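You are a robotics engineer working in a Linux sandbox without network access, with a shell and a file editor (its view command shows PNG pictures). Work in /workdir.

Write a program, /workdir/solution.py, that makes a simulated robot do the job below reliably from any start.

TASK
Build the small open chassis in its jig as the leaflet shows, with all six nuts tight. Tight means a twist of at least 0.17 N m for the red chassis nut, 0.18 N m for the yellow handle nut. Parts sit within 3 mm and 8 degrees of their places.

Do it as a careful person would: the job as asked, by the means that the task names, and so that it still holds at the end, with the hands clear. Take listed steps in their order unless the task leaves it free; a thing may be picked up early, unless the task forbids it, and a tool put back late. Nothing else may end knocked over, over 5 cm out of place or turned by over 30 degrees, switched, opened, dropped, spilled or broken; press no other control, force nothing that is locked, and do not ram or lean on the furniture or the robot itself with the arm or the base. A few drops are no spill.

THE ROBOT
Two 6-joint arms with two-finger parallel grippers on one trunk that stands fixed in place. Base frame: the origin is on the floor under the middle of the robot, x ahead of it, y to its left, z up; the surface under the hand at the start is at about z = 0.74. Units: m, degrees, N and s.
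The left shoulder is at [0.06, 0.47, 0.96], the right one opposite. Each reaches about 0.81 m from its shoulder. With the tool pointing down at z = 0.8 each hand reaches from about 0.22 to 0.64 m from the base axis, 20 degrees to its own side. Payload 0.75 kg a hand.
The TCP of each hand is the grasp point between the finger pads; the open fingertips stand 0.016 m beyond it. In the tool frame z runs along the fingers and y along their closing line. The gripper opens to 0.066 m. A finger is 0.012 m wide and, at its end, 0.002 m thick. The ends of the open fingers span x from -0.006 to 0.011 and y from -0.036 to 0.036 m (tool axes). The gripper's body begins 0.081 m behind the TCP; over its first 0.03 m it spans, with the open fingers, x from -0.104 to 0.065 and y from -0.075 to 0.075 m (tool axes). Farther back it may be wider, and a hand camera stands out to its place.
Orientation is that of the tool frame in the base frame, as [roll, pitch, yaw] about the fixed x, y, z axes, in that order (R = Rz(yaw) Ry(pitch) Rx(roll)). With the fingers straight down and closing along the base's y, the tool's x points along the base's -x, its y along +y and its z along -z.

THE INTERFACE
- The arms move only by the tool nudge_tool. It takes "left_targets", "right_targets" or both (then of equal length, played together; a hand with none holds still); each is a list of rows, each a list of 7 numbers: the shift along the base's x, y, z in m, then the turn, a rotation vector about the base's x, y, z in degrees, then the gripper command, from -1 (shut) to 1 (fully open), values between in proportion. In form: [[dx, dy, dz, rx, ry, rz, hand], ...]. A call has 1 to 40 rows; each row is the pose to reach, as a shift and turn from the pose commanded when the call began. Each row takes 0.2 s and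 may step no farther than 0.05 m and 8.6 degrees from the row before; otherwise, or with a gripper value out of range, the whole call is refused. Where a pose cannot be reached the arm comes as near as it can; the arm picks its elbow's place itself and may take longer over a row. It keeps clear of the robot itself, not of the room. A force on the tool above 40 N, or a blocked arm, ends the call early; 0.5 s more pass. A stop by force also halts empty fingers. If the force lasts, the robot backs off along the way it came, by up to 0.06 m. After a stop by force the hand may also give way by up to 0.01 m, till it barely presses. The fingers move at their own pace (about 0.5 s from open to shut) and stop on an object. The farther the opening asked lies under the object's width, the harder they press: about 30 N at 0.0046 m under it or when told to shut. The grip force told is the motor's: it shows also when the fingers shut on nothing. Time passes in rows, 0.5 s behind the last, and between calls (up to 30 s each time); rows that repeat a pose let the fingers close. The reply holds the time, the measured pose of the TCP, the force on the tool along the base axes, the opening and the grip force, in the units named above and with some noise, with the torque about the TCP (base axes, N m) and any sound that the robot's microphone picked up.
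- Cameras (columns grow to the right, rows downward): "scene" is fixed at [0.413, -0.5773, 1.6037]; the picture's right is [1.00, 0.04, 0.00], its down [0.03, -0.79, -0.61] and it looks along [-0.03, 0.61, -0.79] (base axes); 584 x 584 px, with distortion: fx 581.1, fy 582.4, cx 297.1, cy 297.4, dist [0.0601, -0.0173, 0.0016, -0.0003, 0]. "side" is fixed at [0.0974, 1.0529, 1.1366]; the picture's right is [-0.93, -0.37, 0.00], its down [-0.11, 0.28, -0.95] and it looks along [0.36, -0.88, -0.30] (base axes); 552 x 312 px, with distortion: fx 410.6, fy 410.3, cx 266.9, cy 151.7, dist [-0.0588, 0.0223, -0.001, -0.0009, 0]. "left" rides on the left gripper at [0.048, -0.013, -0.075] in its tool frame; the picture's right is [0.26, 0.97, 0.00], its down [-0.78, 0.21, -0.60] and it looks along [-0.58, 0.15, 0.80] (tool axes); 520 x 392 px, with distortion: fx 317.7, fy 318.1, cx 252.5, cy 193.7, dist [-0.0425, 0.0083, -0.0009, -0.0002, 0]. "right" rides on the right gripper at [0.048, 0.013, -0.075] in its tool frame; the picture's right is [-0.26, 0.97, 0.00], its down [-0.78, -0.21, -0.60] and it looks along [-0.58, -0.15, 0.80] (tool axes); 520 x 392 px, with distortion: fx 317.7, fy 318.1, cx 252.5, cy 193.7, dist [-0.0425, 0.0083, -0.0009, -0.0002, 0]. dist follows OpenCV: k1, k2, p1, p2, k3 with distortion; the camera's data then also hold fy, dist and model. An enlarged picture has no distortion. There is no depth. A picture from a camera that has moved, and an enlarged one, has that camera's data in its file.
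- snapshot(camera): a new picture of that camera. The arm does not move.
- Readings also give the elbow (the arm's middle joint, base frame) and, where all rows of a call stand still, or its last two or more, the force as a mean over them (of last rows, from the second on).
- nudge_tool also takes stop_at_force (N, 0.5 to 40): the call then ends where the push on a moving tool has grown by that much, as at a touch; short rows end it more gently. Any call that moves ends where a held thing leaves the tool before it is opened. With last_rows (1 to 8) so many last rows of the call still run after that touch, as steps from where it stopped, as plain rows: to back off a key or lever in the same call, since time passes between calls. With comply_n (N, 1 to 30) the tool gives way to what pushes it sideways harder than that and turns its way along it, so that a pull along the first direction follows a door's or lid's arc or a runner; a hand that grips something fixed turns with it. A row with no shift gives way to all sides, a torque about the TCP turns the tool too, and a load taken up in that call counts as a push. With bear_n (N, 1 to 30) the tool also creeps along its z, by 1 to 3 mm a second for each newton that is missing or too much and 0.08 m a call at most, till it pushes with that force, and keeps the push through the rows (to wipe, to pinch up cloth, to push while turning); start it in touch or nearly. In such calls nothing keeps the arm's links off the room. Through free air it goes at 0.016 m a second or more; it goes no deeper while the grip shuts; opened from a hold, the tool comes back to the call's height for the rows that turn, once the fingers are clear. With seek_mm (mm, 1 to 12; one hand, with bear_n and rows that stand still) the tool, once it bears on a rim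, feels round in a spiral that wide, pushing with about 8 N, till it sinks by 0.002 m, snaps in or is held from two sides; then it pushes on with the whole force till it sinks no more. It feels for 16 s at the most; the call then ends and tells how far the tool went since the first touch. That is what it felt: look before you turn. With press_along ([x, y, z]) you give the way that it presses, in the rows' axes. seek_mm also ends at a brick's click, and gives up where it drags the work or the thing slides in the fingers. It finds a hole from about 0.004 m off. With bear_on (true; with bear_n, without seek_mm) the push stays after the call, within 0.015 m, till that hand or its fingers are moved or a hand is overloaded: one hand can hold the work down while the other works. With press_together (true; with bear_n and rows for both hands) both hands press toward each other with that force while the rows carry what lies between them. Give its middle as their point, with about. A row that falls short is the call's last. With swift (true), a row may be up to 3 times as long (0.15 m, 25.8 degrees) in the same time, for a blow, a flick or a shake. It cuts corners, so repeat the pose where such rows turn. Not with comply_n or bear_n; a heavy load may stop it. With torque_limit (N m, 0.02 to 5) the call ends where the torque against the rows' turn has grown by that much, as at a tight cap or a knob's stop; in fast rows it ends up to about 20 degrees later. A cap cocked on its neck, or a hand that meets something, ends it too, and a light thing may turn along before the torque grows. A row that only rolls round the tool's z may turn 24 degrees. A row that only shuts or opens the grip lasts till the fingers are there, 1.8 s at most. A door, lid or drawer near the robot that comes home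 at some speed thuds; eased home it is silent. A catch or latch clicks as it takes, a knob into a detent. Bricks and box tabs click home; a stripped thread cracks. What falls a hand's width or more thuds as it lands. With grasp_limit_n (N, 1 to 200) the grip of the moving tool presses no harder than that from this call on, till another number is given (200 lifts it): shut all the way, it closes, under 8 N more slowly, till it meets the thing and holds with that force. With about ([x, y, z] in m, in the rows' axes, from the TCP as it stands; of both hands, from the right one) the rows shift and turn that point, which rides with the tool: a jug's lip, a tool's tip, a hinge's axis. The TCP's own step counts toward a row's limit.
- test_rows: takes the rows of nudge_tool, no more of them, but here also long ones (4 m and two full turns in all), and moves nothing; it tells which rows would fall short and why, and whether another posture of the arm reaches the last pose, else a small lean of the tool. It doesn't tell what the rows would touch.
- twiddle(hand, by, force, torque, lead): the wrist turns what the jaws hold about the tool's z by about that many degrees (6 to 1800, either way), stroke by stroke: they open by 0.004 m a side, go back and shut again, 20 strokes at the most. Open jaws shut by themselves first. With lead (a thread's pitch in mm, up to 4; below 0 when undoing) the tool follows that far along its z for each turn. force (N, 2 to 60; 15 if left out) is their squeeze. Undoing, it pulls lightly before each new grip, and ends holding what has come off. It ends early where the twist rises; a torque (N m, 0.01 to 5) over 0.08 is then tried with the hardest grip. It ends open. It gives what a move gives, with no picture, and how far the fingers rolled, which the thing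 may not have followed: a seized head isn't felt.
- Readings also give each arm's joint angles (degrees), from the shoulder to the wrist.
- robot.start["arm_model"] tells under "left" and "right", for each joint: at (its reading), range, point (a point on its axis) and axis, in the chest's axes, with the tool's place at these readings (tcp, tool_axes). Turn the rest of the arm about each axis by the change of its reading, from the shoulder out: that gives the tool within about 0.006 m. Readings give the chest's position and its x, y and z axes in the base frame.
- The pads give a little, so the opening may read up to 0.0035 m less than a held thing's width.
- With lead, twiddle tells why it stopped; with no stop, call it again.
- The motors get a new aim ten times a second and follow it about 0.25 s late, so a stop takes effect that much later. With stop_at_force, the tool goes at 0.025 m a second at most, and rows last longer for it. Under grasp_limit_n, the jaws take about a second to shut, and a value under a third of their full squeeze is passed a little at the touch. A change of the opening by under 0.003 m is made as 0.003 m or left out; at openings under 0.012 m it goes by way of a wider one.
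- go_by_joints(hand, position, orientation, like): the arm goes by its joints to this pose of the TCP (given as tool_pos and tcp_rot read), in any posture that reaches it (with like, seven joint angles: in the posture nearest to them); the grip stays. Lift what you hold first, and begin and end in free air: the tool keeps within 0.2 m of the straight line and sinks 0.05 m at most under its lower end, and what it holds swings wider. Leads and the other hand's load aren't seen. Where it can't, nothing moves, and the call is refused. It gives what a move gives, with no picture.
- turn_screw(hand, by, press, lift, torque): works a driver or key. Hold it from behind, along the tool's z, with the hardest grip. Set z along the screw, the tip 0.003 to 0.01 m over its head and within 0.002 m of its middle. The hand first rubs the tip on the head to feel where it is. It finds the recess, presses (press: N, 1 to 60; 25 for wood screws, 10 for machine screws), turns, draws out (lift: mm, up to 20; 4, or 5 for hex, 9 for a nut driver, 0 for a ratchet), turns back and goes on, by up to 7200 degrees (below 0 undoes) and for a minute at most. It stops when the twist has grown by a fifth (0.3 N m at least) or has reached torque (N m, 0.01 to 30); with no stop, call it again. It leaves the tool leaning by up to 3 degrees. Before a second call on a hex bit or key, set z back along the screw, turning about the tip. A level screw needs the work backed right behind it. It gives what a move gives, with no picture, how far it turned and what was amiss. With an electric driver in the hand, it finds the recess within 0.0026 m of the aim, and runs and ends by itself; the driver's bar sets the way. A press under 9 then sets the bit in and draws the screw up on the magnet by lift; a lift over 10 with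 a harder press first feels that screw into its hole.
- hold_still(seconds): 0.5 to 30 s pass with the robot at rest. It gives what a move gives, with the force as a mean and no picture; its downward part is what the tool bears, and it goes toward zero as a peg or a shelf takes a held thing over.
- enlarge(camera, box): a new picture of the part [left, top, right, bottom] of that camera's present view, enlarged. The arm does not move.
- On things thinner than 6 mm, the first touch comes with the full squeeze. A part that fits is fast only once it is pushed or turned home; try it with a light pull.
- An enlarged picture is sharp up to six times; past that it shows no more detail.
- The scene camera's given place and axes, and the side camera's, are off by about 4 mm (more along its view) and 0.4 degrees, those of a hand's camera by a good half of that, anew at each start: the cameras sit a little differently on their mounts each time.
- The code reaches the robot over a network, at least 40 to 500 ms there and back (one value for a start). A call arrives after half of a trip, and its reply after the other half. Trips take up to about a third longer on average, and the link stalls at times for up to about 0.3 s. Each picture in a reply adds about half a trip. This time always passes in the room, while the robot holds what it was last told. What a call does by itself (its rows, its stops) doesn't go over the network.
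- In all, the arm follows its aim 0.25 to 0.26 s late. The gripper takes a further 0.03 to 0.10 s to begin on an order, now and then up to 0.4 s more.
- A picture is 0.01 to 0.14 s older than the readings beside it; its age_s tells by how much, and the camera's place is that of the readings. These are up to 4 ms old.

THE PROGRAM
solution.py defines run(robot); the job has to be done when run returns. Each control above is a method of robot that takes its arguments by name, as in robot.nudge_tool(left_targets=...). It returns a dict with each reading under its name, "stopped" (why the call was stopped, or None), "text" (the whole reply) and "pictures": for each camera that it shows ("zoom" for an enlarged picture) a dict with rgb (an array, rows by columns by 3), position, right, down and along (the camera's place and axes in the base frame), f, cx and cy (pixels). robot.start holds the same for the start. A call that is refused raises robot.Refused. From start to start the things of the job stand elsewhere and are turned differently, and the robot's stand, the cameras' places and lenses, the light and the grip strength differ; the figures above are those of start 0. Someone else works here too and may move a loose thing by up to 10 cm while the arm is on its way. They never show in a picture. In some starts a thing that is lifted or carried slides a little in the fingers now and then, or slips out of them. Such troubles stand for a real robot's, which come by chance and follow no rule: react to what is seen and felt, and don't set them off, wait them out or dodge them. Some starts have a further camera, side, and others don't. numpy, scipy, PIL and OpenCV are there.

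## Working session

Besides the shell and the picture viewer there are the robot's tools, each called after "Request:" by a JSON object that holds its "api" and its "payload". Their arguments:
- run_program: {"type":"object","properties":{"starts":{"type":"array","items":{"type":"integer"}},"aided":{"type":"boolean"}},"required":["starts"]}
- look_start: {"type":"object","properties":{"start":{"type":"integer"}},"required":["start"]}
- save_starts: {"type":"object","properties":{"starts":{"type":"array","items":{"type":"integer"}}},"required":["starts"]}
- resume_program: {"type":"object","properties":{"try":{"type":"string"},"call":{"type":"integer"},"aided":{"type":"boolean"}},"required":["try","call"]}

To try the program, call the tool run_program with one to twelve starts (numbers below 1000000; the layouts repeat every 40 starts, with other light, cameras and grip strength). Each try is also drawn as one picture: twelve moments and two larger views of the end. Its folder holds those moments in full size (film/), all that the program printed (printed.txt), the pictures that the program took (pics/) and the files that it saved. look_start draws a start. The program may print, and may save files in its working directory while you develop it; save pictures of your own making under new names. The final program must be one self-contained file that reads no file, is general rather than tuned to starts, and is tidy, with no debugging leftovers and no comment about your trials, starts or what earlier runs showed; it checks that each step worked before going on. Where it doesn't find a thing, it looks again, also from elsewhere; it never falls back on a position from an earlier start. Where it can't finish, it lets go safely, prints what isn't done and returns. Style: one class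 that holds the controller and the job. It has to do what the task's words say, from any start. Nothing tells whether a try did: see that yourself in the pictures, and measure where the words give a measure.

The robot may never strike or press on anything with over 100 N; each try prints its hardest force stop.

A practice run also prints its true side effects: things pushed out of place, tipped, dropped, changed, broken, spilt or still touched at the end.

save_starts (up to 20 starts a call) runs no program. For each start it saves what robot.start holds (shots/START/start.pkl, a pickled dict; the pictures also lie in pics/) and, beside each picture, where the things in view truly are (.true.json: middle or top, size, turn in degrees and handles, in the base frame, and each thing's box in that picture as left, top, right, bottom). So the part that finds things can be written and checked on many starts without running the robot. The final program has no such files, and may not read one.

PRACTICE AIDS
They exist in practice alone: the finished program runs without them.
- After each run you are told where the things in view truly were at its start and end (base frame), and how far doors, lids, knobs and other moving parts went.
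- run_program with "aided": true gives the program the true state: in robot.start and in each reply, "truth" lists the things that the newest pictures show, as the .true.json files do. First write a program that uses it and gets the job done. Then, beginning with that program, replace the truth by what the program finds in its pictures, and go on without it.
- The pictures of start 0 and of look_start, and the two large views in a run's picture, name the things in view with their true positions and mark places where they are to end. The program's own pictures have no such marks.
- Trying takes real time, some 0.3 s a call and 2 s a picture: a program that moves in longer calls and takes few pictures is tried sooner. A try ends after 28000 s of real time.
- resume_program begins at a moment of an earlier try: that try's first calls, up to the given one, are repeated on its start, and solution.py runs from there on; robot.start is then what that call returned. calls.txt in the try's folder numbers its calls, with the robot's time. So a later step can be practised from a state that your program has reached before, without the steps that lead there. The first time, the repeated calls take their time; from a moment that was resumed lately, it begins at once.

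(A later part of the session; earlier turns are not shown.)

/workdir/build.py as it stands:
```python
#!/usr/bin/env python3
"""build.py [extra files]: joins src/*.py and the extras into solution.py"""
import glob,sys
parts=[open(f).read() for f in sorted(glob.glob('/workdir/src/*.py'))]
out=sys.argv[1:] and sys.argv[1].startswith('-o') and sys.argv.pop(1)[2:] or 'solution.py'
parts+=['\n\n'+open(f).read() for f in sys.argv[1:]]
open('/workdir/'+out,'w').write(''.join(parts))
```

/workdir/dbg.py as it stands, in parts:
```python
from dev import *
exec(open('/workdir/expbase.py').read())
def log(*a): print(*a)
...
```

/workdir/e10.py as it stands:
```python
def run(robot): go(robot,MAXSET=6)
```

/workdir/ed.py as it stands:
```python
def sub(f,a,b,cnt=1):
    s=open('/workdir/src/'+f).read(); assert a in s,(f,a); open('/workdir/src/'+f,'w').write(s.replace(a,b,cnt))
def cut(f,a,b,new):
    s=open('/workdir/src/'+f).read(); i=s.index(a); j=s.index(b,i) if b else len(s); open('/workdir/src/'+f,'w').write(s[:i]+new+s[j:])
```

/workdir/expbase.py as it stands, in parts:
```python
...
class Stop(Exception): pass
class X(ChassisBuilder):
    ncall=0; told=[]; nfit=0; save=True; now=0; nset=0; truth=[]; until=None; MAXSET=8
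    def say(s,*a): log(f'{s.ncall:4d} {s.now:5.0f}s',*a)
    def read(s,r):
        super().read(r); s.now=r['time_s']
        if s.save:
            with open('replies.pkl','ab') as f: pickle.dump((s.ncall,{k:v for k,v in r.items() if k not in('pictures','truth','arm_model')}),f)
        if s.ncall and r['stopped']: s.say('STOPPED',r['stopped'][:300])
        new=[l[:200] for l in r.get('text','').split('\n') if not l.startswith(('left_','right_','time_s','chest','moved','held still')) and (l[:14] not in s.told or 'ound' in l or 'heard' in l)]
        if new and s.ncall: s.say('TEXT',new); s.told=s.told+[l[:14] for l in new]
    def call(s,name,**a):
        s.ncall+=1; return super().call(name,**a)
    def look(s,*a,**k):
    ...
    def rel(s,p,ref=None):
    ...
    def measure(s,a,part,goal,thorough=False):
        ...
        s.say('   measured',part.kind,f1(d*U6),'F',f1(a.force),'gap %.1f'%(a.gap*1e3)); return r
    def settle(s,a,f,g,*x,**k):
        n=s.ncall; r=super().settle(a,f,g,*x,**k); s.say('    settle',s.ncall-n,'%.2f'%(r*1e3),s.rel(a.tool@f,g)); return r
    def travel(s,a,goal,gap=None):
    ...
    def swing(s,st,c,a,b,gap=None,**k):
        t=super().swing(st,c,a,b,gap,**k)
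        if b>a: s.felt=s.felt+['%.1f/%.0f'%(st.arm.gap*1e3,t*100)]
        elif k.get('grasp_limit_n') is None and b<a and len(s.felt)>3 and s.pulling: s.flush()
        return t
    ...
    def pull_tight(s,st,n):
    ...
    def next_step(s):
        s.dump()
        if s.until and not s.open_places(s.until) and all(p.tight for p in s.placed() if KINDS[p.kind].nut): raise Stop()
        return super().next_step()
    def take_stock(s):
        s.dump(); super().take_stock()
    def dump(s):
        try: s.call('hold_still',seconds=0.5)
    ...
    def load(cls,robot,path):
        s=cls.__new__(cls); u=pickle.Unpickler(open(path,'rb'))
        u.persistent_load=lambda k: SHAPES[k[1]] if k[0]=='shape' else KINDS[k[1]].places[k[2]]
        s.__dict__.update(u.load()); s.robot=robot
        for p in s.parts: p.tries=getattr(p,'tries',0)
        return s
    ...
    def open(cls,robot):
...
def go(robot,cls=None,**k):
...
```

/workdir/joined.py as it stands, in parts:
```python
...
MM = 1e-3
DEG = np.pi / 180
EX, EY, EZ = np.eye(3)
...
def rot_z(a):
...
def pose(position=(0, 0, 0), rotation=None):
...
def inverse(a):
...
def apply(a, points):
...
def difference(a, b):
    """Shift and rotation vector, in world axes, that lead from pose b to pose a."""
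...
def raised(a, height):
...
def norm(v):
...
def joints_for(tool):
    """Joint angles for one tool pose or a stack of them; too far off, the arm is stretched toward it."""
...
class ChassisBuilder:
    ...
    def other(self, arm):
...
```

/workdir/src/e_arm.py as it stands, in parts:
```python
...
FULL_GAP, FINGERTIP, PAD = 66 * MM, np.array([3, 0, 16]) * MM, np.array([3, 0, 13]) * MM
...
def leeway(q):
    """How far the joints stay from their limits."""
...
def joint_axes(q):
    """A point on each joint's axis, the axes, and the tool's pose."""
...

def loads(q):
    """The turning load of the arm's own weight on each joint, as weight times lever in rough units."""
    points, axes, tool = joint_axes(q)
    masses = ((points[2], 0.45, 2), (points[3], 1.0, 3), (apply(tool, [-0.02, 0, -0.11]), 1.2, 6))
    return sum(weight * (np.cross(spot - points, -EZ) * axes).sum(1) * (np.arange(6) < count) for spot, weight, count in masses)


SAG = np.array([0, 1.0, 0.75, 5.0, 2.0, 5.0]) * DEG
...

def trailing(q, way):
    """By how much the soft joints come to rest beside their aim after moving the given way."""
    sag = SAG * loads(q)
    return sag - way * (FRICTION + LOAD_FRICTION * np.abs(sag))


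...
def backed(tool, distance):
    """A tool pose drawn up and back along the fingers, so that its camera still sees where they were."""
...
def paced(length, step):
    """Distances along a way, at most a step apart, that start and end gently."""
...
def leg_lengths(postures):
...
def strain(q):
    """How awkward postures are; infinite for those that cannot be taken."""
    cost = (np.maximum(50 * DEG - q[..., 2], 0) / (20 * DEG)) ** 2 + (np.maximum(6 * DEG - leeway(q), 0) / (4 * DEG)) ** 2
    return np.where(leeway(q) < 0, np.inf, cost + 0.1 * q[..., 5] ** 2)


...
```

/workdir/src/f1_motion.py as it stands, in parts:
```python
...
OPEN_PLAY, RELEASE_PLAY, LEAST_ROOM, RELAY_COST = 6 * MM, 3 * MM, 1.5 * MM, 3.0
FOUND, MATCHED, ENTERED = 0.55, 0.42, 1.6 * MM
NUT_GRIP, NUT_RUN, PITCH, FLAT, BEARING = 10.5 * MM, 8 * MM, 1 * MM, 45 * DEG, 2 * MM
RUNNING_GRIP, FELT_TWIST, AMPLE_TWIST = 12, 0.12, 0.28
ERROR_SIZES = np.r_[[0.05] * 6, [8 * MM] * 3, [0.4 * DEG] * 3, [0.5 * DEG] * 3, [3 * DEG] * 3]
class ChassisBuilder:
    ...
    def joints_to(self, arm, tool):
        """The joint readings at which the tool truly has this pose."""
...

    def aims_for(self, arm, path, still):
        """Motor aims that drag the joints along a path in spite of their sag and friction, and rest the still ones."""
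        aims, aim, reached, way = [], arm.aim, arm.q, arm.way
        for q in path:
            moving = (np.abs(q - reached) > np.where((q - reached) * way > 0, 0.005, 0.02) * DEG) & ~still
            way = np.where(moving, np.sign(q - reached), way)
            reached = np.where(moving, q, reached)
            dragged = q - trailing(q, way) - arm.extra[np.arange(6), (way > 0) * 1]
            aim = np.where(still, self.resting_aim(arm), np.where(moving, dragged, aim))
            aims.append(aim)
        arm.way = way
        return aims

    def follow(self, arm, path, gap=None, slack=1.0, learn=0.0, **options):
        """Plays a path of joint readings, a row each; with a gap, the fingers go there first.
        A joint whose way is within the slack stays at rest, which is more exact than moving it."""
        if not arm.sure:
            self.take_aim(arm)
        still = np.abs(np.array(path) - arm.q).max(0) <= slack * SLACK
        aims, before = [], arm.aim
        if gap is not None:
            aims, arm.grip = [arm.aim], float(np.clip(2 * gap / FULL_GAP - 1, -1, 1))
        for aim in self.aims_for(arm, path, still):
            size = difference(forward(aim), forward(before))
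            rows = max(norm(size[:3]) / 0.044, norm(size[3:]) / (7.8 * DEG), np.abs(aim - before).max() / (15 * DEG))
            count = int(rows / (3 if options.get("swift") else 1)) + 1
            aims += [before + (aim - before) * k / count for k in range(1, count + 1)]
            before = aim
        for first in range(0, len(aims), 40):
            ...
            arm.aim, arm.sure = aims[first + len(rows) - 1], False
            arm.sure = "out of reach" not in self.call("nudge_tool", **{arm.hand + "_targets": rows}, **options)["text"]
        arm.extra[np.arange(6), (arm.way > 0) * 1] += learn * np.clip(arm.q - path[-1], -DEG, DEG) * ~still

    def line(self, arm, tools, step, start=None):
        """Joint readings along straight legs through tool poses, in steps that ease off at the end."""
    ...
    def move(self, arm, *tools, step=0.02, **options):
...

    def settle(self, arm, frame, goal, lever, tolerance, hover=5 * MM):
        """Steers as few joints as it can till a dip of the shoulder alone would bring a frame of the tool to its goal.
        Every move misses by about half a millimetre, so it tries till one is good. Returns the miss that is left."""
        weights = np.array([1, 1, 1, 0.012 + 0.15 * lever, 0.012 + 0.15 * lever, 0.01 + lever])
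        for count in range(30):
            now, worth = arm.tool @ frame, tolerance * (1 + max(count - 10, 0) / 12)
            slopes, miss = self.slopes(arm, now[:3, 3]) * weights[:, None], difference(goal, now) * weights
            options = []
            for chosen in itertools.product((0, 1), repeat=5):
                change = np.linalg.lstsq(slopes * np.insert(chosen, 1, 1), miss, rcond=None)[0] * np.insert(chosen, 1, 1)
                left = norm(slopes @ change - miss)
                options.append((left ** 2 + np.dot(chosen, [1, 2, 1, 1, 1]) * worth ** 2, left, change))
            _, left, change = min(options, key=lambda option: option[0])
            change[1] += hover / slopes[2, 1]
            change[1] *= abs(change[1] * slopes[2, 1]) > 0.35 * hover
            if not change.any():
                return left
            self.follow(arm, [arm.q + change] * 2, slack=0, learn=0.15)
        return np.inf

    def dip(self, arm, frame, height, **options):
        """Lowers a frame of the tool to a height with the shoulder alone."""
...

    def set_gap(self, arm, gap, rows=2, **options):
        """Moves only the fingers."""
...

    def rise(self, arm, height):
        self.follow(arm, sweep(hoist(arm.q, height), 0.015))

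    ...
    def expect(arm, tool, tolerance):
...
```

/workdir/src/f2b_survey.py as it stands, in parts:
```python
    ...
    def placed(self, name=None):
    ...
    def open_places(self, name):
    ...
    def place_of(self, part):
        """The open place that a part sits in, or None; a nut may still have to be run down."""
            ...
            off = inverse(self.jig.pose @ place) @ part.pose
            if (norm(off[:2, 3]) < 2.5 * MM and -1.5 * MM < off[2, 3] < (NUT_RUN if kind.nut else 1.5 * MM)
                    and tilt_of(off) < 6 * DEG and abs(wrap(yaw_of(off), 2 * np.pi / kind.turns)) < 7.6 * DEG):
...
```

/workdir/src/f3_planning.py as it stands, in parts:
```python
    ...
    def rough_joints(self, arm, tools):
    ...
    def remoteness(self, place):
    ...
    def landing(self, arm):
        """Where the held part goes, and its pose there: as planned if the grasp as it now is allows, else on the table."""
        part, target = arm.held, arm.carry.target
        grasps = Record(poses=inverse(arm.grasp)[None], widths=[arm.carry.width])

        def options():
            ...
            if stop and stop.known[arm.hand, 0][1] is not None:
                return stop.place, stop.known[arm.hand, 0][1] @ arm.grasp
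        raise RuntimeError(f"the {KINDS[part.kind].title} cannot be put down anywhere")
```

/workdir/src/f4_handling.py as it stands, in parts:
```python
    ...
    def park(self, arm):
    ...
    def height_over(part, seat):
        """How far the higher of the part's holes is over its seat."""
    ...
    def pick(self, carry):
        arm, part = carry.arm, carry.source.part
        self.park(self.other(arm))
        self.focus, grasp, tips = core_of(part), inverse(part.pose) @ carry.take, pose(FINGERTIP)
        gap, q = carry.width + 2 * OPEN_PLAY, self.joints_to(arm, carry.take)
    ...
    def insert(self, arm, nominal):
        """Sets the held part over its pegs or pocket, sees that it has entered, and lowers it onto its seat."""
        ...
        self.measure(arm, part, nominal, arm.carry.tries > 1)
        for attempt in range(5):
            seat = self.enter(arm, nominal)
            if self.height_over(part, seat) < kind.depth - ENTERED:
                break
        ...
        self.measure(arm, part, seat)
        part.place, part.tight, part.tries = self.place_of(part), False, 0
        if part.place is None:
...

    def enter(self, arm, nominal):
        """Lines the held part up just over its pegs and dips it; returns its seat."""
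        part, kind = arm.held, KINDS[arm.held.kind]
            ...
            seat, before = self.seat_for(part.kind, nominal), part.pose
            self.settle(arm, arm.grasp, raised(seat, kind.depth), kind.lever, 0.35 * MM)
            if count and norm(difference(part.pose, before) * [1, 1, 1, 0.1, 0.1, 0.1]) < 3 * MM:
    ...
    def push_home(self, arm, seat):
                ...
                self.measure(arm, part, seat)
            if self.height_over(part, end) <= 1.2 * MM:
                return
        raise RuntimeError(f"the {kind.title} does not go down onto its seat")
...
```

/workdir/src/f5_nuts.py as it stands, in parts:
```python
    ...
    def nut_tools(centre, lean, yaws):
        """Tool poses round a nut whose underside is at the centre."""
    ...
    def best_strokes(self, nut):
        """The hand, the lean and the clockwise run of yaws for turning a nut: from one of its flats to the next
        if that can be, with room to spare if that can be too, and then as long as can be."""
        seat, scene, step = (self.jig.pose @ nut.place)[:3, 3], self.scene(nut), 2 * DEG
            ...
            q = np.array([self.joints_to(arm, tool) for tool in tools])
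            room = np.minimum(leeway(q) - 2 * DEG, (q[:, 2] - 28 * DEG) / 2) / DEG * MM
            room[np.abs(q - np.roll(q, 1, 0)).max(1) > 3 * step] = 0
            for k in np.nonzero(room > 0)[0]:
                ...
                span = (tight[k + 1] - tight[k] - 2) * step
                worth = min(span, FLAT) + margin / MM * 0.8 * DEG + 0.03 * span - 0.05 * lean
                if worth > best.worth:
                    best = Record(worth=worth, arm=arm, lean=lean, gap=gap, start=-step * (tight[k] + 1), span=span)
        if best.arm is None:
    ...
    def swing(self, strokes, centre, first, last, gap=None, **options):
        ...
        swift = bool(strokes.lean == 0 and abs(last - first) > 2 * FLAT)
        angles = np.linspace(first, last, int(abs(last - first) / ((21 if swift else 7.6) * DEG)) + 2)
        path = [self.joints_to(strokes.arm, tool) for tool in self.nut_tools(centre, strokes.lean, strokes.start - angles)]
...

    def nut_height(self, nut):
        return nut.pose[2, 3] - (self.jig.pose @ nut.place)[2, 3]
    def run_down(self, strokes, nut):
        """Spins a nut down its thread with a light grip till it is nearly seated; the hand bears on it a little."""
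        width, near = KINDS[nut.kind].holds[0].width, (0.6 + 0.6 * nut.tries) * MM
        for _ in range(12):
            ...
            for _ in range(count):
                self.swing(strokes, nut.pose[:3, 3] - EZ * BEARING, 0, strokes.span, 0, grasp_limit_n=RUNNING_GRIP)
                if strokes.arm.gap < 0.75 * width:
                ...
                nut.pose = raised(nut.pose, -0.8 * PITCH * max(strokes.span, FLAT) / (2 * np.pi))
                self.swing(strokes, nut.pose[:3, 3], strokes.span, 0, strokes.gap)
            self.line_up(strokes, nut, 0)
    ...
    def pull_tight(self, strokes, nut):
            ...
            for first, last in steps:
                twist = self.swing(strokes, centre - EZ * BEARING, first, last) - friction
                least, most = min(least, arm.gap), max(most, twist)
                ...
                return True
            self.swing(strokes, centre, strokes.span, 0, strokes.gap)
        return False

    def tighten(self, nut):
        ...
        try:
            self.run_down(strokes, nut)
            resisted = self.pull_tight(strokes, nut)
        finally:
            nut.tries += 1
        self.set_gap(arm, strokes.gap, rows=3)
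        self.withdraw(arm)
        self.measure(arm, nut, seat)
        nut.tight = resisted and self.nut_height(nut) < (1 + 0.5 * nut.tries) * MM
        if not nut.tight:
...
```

```bash
cd /workdir && cat > /tmp/e.py <<'EOF'
from ed import *
F='e_arm.py'
cut(F,"def loads(q):","SAG = ",'''def loads(q, push=0.0):
    """The turning load on each joint, as weight times lever in rough units: the arm's own, less a push down at the pads."""
    points, axes, tool = joint_axes(q)
    masses = ((points[2], 0.45, 2), (points[3], 1.0, 3), (apply(tool, [-0.02, 0, -0.11]), 1.2, 6), (apply(tool, PAD), -push / 10, 6))
    return sum(weight * (np.cross(spot - points, -EZ) * axes).sum(1) * (np.arange(6) < count) for spot, weight, count in masses)


''')
sub(F,"def trailing(q, way):","def trailing(q, way, push=0.0):")
sub(F,"sag = SAG * loads(q)","sag = SAG * loads(q, push)")
sub(F,"(np.maximum(50 * DEG - q[..., 2], 0) / (20 * DEG)) ** 2","(np.maximum(52 * DEG - q[..., 2], 0) / (13 * DEG)) ** 2")
F='f1_motion.py'
sub(F,"FOUND, MATCHED, ENTERED = 0.55, 0.42, 1.6 * MM","FOUND, MATCHED, ENTERED, SEATED = 0.55, 0.42, 1.6 * MM, 2.3 * MM\nPROBES = [np.zeros(3)] * 2 + [rot_z(angle * DEG) @ EX * MM for angle in (270, 150, 30, 210, 330, 90)]")
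sub(F,"NUT_GRIP, NUT_RUN, PITCH, FLAT, BEARING = 10.5 * MM, 8 * MM, 1 * MM, 45 * DEG, 2 * MM\nRUNNING_GRIP, FELT_TWIST, AMPLE_TWIST = 12, 0.12, 0.28",
      "NUT_GRIP, NUT_RUN, PITCH, FLAT = 10.5 * MM, 8 * MM, 1 * MM, 45 * DEG\nRUNNING_GRIP, BEARING, FELT_TWIST, AMPLE_TWIST = 12, 6, 0.12, 0.28")
sub(F,"def aims_for(self, arm, path, still):","def aims_for(self, arm, path, still, push):")
sub(F,"q - trailing(q, way) - arm","q - trailing(q, way, push) - arm")
sub(F,'''def follow(self, arm, path, gap=None, slack=1.0, learn=0.0, **options):
        """Plays a path of joint readings, a row each; with a gap, the fingers go there first.
''','''def follow(self, arm, path, gap=None, slack=1.0, learn=0.0, push=0.0, **options):
        """Plays a path of joint readings, a row each, pushing down by so many newtons; with a gap, the fingers go there first.
''')
sub(F,"self.aims_for(arm, path, still):","self.aims_for(arm, path, still, push):")
sub(F,"rows = max(norm(size[:3]) / 0.044, norm(size[3:]) / (7.8 * DEG), np.abs(aim - before).max() / (15 * DEG))",
      "rows = max(norm(size[:3]) / 0.044, norm(size[3:]) / (7.8 * DEG), leg_lengths([before, aim])[0] / 0.08)")
sub(F,"""np.clip(arm.q - path[-1], -DEG, DEG) * ~still
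""","""np.clip(arm.q - path[-1], -DEG, DEG) * ~still
        arm.extra = np.clip(arm.extra, -0.8 * DEG, 0.8 * DEG)
""")
cut(F,"    def settle(","    def dip(",'''    def settle(self, arm, frame, goal, lever, tolerance, hover=5 * MM):
        """Steers as few joints as it can till a dip of the shoulder alone would bring a frame of the tool to its goal.
        Every move misses by about half a millimetre, so it tries till one is good, and keeps the elbow from straightening."""
        weights = np.array([1, 1, 1, 0.012 + 0.15 * lever, 0.012 + 0.15 * lever, 0.01 + lever, 0.003])
        elbow = max(self.joints_to(arm, goal @ inverse(frame))[2], 36 * DEG)
        for count in range(24):
            self.expect(arm, raised(goal, hover) @ inverse(frame), 0.03)
            now, worth = arm.tool @ frame, tolerance * (1 + max(count - 10, 0) / 8)
            slopes = np.vstack([self.slopes(arm, now[:3, 3]), np.eye(6)[2]]) * weights[:, None]
            miss, options = np.r_[difference(goal, now), elbow - arm.q[2]] * weights, []
            for chosen in itertools.product((0, 1), repeat=5):
                change = np.linalg.lstsq(slopes * np.insert(chosen, 1, 1), miss, rcond=None)[0] * np.insert(chosen, 1, 1)
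                options.append((norm(slopes @ change - miss) ** 2 + np.dot(chosen, [1, 2, 1, 1, 1]) * worth ** 2, change))
            change = min(options, key=lambda option: option[0])[1]
            change[1] += hover / slopes[2, 1]
            change[1] *= abs(change[1] * slopes[2, 1]) > 0.35 * hover
            if not change.any():
                return
            self.follow(arm, [arm.q + change * min(1, 4 * DEG / np.abs(change).max())] * 2, slack=0, learn=0.15)

''')
sub(F,"    def rise(self",'''    def rest(self, arm):
        """Takes the strain off the joints where they stand."""
        self.follow(arm, [arm.q])

    def rise(self''')
F='f3_planning.py'
sub(F,"""        grasps = Record(poses=inverse(arm.grasp)[None], widths=[arm.carry.width])
""","""        grasp = pose(EZ * 3.5 * MM) @ arm.grasp
        grasps = Record(poses=inverse(grasp)[None], widths=[arm.carry.width])
""")
sub(F,"stop.known[arm.hand, 0][1] @ arm.grasp","stop.known[arm.hand, 0][1] @ grasp")
sub(F,'''as planned if the grasp as it now is allows, else on the table."""''','''as planned if the grasp as it now is allows, else on the table.
        The fingers are judged a little drawn back, since their tips may be flush with the part's underside."""''')
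F='f2b_survey.py'
sub(F,"norm(off[:2, 3]) < 2.5 * MM and -1.5 * MM < off[2, 3] < (NUT_RUN if kind.nut else 1.5 * MM)","norm(off[:2, 3]) < 4.5 * MM and -SEATED < off[2, 3] < (NUT_RUN + MM if kind.nut else SEATED)")
F='f4_handling.py'
sub(F,"""        for attempt in range(5):
            seat = self.enter(arm, nominal)
""","""        for attempt, probe in enumerate(PROBES):
            seat = self.enter(arm, nominal, probe)
""")
sub(F,"self.place_of(part), False, 0","self.place_of(part), False, []")
sub(F,'''    def enter(self, arm, nominal):
        """Lines the held part up just over its pegs and dips it; returns its seat."""''','''    def enter(self, arm, nominal, probe):
        """Lines the held part up just over its pegs, or by a probe's offset beside them, and dips it; returns its seat."""''')
sub(F,"raised(seat, kind.depth), kind.lever","pose(probe + EZ * kind.depth) @ seat, kind.lever")
sub(F,"""            if self.height_over(part, end) <= 1.2 * MM:
""","""            if self.height_over(part, end) <= (SEATED - 0.2 * MM if attempt else 1.2 * MM):
""")
sub('c_parts.py',"tries=0","tries=[]")
F='f5_nuts.py'
cut(F,"            room = np.minimum(leeway(q)","            room[np.abs",'''            elbow = np.minimum(q[:, 2] - 33 * DEG, self.rough_joints(arm, np.array([backed(t, 0.035) for t in tools]))[:, 2] - 26 * DEG)
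            room = np.minimum(leeway(q) - 2 * DEG, elbow / 3) / DEG * MM
''')
sub(F,"+ 0.03 * span - 0.05 * lean\n","+ 0.03 * span - 0.05 * lean\n                worth -= 8 * DEG * nut.tries.count((arm.hand, lean))\n")
sub(F,"and then as long as can be.","and then as long as can be. What has failed counts for less.")
cut(F,"        angles = np.linspace(first","    def nut_height",'''        angles = first + np.sign(last - first) * paced(abs(last - first), (21 if swift else 7.6) * DEG)
        path = [self.joints_to(strokes.arm, tool) for tool in self.nut_tools(centre, strokes.lean, strokes.start - angles)]
        self.follow(strokes.arm, path, gap, swift=swift, **options)
        return strokes.arm.torque[2]

    def swing_back(self, strokes, centre):
        self.rest(strokes.arm)
        self.swing(strokes, centre, strokes.span, 0, strokes.gap, learn=0.3)

    def line_up(self, strokes, nut, angle):
        """Measures the nut and brings the open fingers round it, at an angle of the stroke."""
        self.measure(strokes.arm, nut, self.jig.pose @ nut.place)
        tool = self.nut_tools(nut.pose[:3, 3], strokes.lean, [strokes.start - angle])[0]
        for _ in range(3):
            if norm((strokes.arm.tool - tool)[:3, 3]) > 1.5 * MM:
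                self.move(strokes.arm, tool, step=8 * MM)
        self.expect(strokes.arm, tool, 5 * MM)

''')
sub(F,"(0.6 + 0.6 * nut.tries) * MM","0.6 * len(nut.tries) * MM")
sub(F,"the hand bears on it a little.","the hand bears on it, lest it lift the frame.")
sub(F,"nut.pose[:3, 3] - EZ * BEARING, 0, strokes.span, 0, grasp","nut.pose[:3, 3], 0, strokes.span, 0, push=BEARING, grasp")
sub(F,"self.swing(strokes, nut.pose[:3, 3], strokes.span, 0, strokes.gap)","self.swing_back(strokes, nut.pose[:3, 3])")
sub(F,"centre - EZ * BEARING, first, last) - friction","centre, first, last, push=BEARING) - friction")
sub(F,"self.swing(strokes, centre, strokes.span, 0, strokes.gap)\n        return False","self.swing_back(strokes, centre)\n        return False")
sub(F,"""        self.park(self.other(arm))
""","""        nut.tries = nut.tries + [(arm.hand, strokes.lean)]
        self.park(self.other(arm))
""")
cut(F,"        try:\n","        self.set_gap(arm, strokes.gap","""        self.run_down(strokes, nut)
        resisted = self.pull_tight(strokes, nut)
        self.rest(arm)
""")
sub(F,"(1 + 0.5 * nut.tries) * MM","min(0.7 + 0.5 * len(nut.tries), 2.5) * MM")
s=open('expbase.py').read()
s=s.replace("n=s.ncall; r=super().settle(a,f,g,*x,**k); s.say('    settle',s.ncall-n,'%.2f'%(r*1e3),s.rel(a.tool@f,g)); return r","n=s.ncall; super().settle(a,f,g,*x,**k); s.say('    settle',s.ncall-n,'q3 %.0f'%(a.q[2]/DEG),s.rel(a.tool@f,g))")
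s=s.replace("p.tries=getattr(p,'tries',0)","p.tries=p.tries if isinstance(getattr(p,'tries',0),list) else []")
s=s.replace("""        s.dump()
        if s.until""","""        s.dump()
        for k in ('red','yellow'):
            if s.recheck and k not in s.checked and not s.open_places(k) and all(p.tight for p in s.placed(k)):
                s.checked=s.checked+[k]; s.say('RECHECK',k)
                for p in sorted(s.placed(k),key=lambda p:s.remoteness(p.place))[-2 if k=='red' else -1:]: p.tight=False; p.tries=[]
        if s.until""")
s=s.replace("until=None; MAXSET=8","until=None; MAXSET=8; recheck=False; checked=[]")
s=s.replace("        if b>a: s.felt=s.felt+['%.1f/%.0f'%(st.arm.gap*1e3,t*100)]","        if b>a: s.felt=s.felt+['%.1f/%.0f'%(st.arm.gap*1e3,t*100)]\n        if not s.pulling: s.felt=s.felt+['(%.1f)'%((apply(st.arm.tool,PAD)-c)[2]*1e3-NUT_GRIP*1e3)]")
s=s.replace("        elif k.get('grasp_limit_n') is None and b<a","        if k.get('grasp_limit_n') is None and b<a")
open('expbase.py','w').write(s)
EOF
PYTHONPATH=. python3 /tmp/e.py && python3 build.py devtools.py expbase.py e10.py && cat p1.py p6.py dev.py
```

```text
from dev import *
JP=pickle.load(open('jigs.pkl','rb'))
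def world(n):
    r=pickle.load(open(f'shots/{n}/start.pkl','rb')); s=ChassisBuilder(Record(start=r))
    s.jig=new_body('jig',JP[n]); s.leaflet=new_body('leaflet',JP[n]@pose([.12,0,0])); T={}
    for f in glob.glob(f'shots/{n}/pics/*.true.json'):
        for t in json.load(open(f))['things']: T[tuple(t['centre'])]=t
    s.parts=true_bodies(T.values()); return s
def desc(c):
    lean=np.arctan2(-c.grasp[2,0],-c.grasp[2,2])/DEG; x=apply(c.grasp,FINGERTIP)[0]*1e3
    return f'{c.arm.hand[0]}{c.cost:.1f}/l{lean:.0f}/x{x:.0f}'+('s' if c.width<.01 else '')
if __name__=='__main__':
  for n in map(int,sys.argv[1:]):
    s=world(n); out=[]; t0=time.time()
    out.append('park %s'%[round(s.parkings(a)[0][0]/DEG) for a in s.arms.values()])
    for name,kind in KINDS.items():
        out.append('| '+name)
        for it in range(12):
            if not s.open_places(name): break
            if not s.loose(name):
                for y in np.arange(-.5,0,.02):
                    p=new_body(name,s.jig.pose@pose([-.1,y,0]))
                    if clearance([p],obstacles(s.parts),.03)>.029: break
                s.parts.append(p)
            try: c=s.plan(name)
            except RuntimeError: out.append('NONE'); p=s.loose(name)[0]; p.place=s.open_places(name)[0]; p.pose=s.jig.pose@p.place; continue
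            p=c.source.part; p.pose=c.target.where; p.place=c.target.place; out.append(desc(c)+('>' if p.place is None else ''))
            if kind.nut and p.place is not None:
                try: b=s.best_strokes(p); out.append(f'[{b.arm.hand[0]}{b.lean/DEG:.0f}:{b.span/DEG:.0f}]')
                except RuntimeError: out.append('[NONE]')
    print(n,(JP[n][:2,3]*1e3).round(),round(time.time()-t0),' '.join(out),flush=True)
from p2 import *
for n in map(int,sys.argv[1:]):
    s=built(n,None); s2=built(n,('carrier',0)); out=[]; t=time.time()
    for w,kind in ((s2,'red'),(s,'yellow')):
        for nut in w.placed(kind):
            b=w.best_strokes(nut); out.append(f'{b.arm.hand[0]}{b.lean/DEG:.0f}:{b.start/DEG:.0f}/{b.span/DEG:.0f}({b.worth/DEG:.0f})')
    print(n,' '.join(out),round(time.time()-t))
import pickle,glob,sys,time
sys.path.insert(0,'/workdir')
exec(compile(''.join(open(f).read() for f in sorted(glob.glob('/workdir/src/*.py'))),'/workdir/joined.py','exec'))
open('/workdir/joined.py','w').write(''.join(open(f).read() for f in sorted(glob.glob('/workdir/src/*.py'))))
exec(open('/workdir/devtools.py').read())
```

```bash
cd /workdir && python3 - <<'EOF'
from ed import *
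sub('f5_nuts.py',"self.follow(strokes.arm, path, gap, swift","self.follow(strokes.arm, path + path[-1:], gap, swift")
s=open('p1.py').read()
s=s.replace("""    return f'{c.arm.hand[0]}{c.cost:.1f}/l{lean:.0f}/x{x:.0f}'+('s' if c.width<.01 else '')""","""    q3=[joints_for(inverse(c.arm.base)@t)[2]/DEG for t in (c.take,c.target.known[[k for k,v in c.target.known.items() if k[0]==c.arm.hand and np.allclose(c.source.grasps.poses[k[1]],c.grasp)][0]][1])]
    return f'{c.arm.hand[0]}{c.cost:.1f}/l{lean:.0f}/q{q3[0]:.0f},{q3[1]:.0f}'+('s' if c.width<.01 else '')""")
open('p1.py','w').write(s)
EOF
export OMP_NUM_THREADS=1; (python3 p1.py 0 1 2 3 4 5 6 7 8 9 > /tmp/a.txt 2>&1 & python3 p1.py 10 11 12 13 14 15 16 17 18 19 > /tmp/b.txt 2>&1; wait); cat /tmp/a.txt /tmp/b.txt | python3 -c "
import sys,re
for l in sys.stdin:
    w=l.split(); out=w[:4]; kind=''
    for k,t in enumerate(w):
        if w[k-1]=='|': kind=t[:2]
        m=re.match(r'([lr])([\d.]+)/l(-?\d+)/q(\d+),(\d+)(s?)',t)
        if 'NONE' in t or (m and (min(int(m[4]),int(m[5]))<40 or float(m[2])>6.5 or m[6])) or (re.match(r'\[[lr]',t) and not t.endswith(':315]')): out.append(kind+':'+t)
    print(' '.join(out),'relays',l.count('>'))"
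```

```text
0 [475. 145.] 42 fo:l1.5/l20/q99,55s fo:l3.0/l35/q55,127s re:[l35:45] ye:[l15:90] relays 5
1 [480. 150.] 25 fo:l1.5/l20/q81,55s re:[l40:45] ye:[l20:135] relays 4
2 [473. -3.] 18 re:[l10:90] re:[r10:90] relays 2
3 [478. 50.] 23 fo:r1.6/l20/q83,51s re:[r45:45] ye:[r25:90] relays 3
4 [425. 31.] 22 re:[r10:135] relays 1
5 [477. 157.] 38 fo:l1.4/l15/q111,49s re:[l30:45] ca:r8.5/l25/q57,78s> ye:[l15:135] relays 5
6 [484. 109.] 32 fo:l2.0/l25/q120,49s re:[l40:45] ye:[l30:90] relays 6
7 [477. -51.] 15 fo:l1.6/l20/q108,50s re:[l45:45] ye:[l20:90] relays 2
8 [428. 10.] 19 relays 1
9 [486. 48.] 27 fo:r1.8/l20/q105,47s re:[r45:45] re:[l10:180] ye:[r25:90] relays 4
10 [433. 100.] 35 fo:l1.7/l15/q126,46s fo:l2.3/l30/q54,104s fo:l2.8/l30/q51,102s re:[l30:45] ye:[l20:90] relays 4
11 [479. 50.] 26 fo:r1.7/l20/q102,48s re:[r45:45] ye:[r25:90] relays 2
12 [528. 105.] 31 fo:l2.8/l35/q85,48s re:[l50:32] re:[l20:90] re:[l10:135] ca:r8.8/l25/q49,90s> ye:[l40:90] relays 8
13 [533. 1.] 22 fo:l2.2/l25/q140,52s fo:l3.2/l35/q120,48s lo:l8.6/l45/q115,43 re:[r45:44] re:[l45:42] ye:[r25:90] ye:[l25:90] relays 5
14 [432. 61.] 26 re:[r20:45] ye:[r10:135] relays 3
15 [531. -4.] 22 fo:l2.0/l25/q122,52s fo:r1.8/l25/q73,54s fo:l3.3/l35/q105,46s lo:l8.1/l40/q108,41 re:[l50:45] re:[r45:44] ye:[l25:90] ye:[r25:90] relays 4
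16 [421. 100.] 37 fo:l1.3/l15/q72,51s fo:l3.5/l35/q48,108s re:[l25:45] ye:[l15:135] relays 4
17 [513. 154.] 41 fo:l1.8/l25/q88,52s fo:l1.0/l-0/q87,54s fo:r3.1/l40/q54,73s> re:[l40:45] ye:[l25:90] relays 6
18 [429. 57.] 31 fo:l1.6/l20/q58,112s re:[r20:45] relays 3
19 [525. 64.] 25 fo:r2.6/l35/q59,53s re:[r50:38] re:[l10:90] re:[r20:135] ca:r12.7/l45/q44,48s ye:[r35:90] relays 5
```

```bash
cd /workdir && python3 - <<'EOF'
s=open('expbase.py').read()
s=s.replace("        s.ncall+=1; return super().call(name,**a)","        if s.now>s.TMAX: raise Stop()\n        s.ncall+=1; return super().call(name,**a)")
s=s.replace("recheck=False;","recheck=False; TMAX=4700;")
open('expbase.py','w').write(s)
open('e10.py','w').write("def run(robot): go(robot,MAXSET=6,recheck=True)\n")
EOF
python3 build.py devtools.py expbase.py e10.py && python3 -c "import solution"
```

```text
(no output)
```

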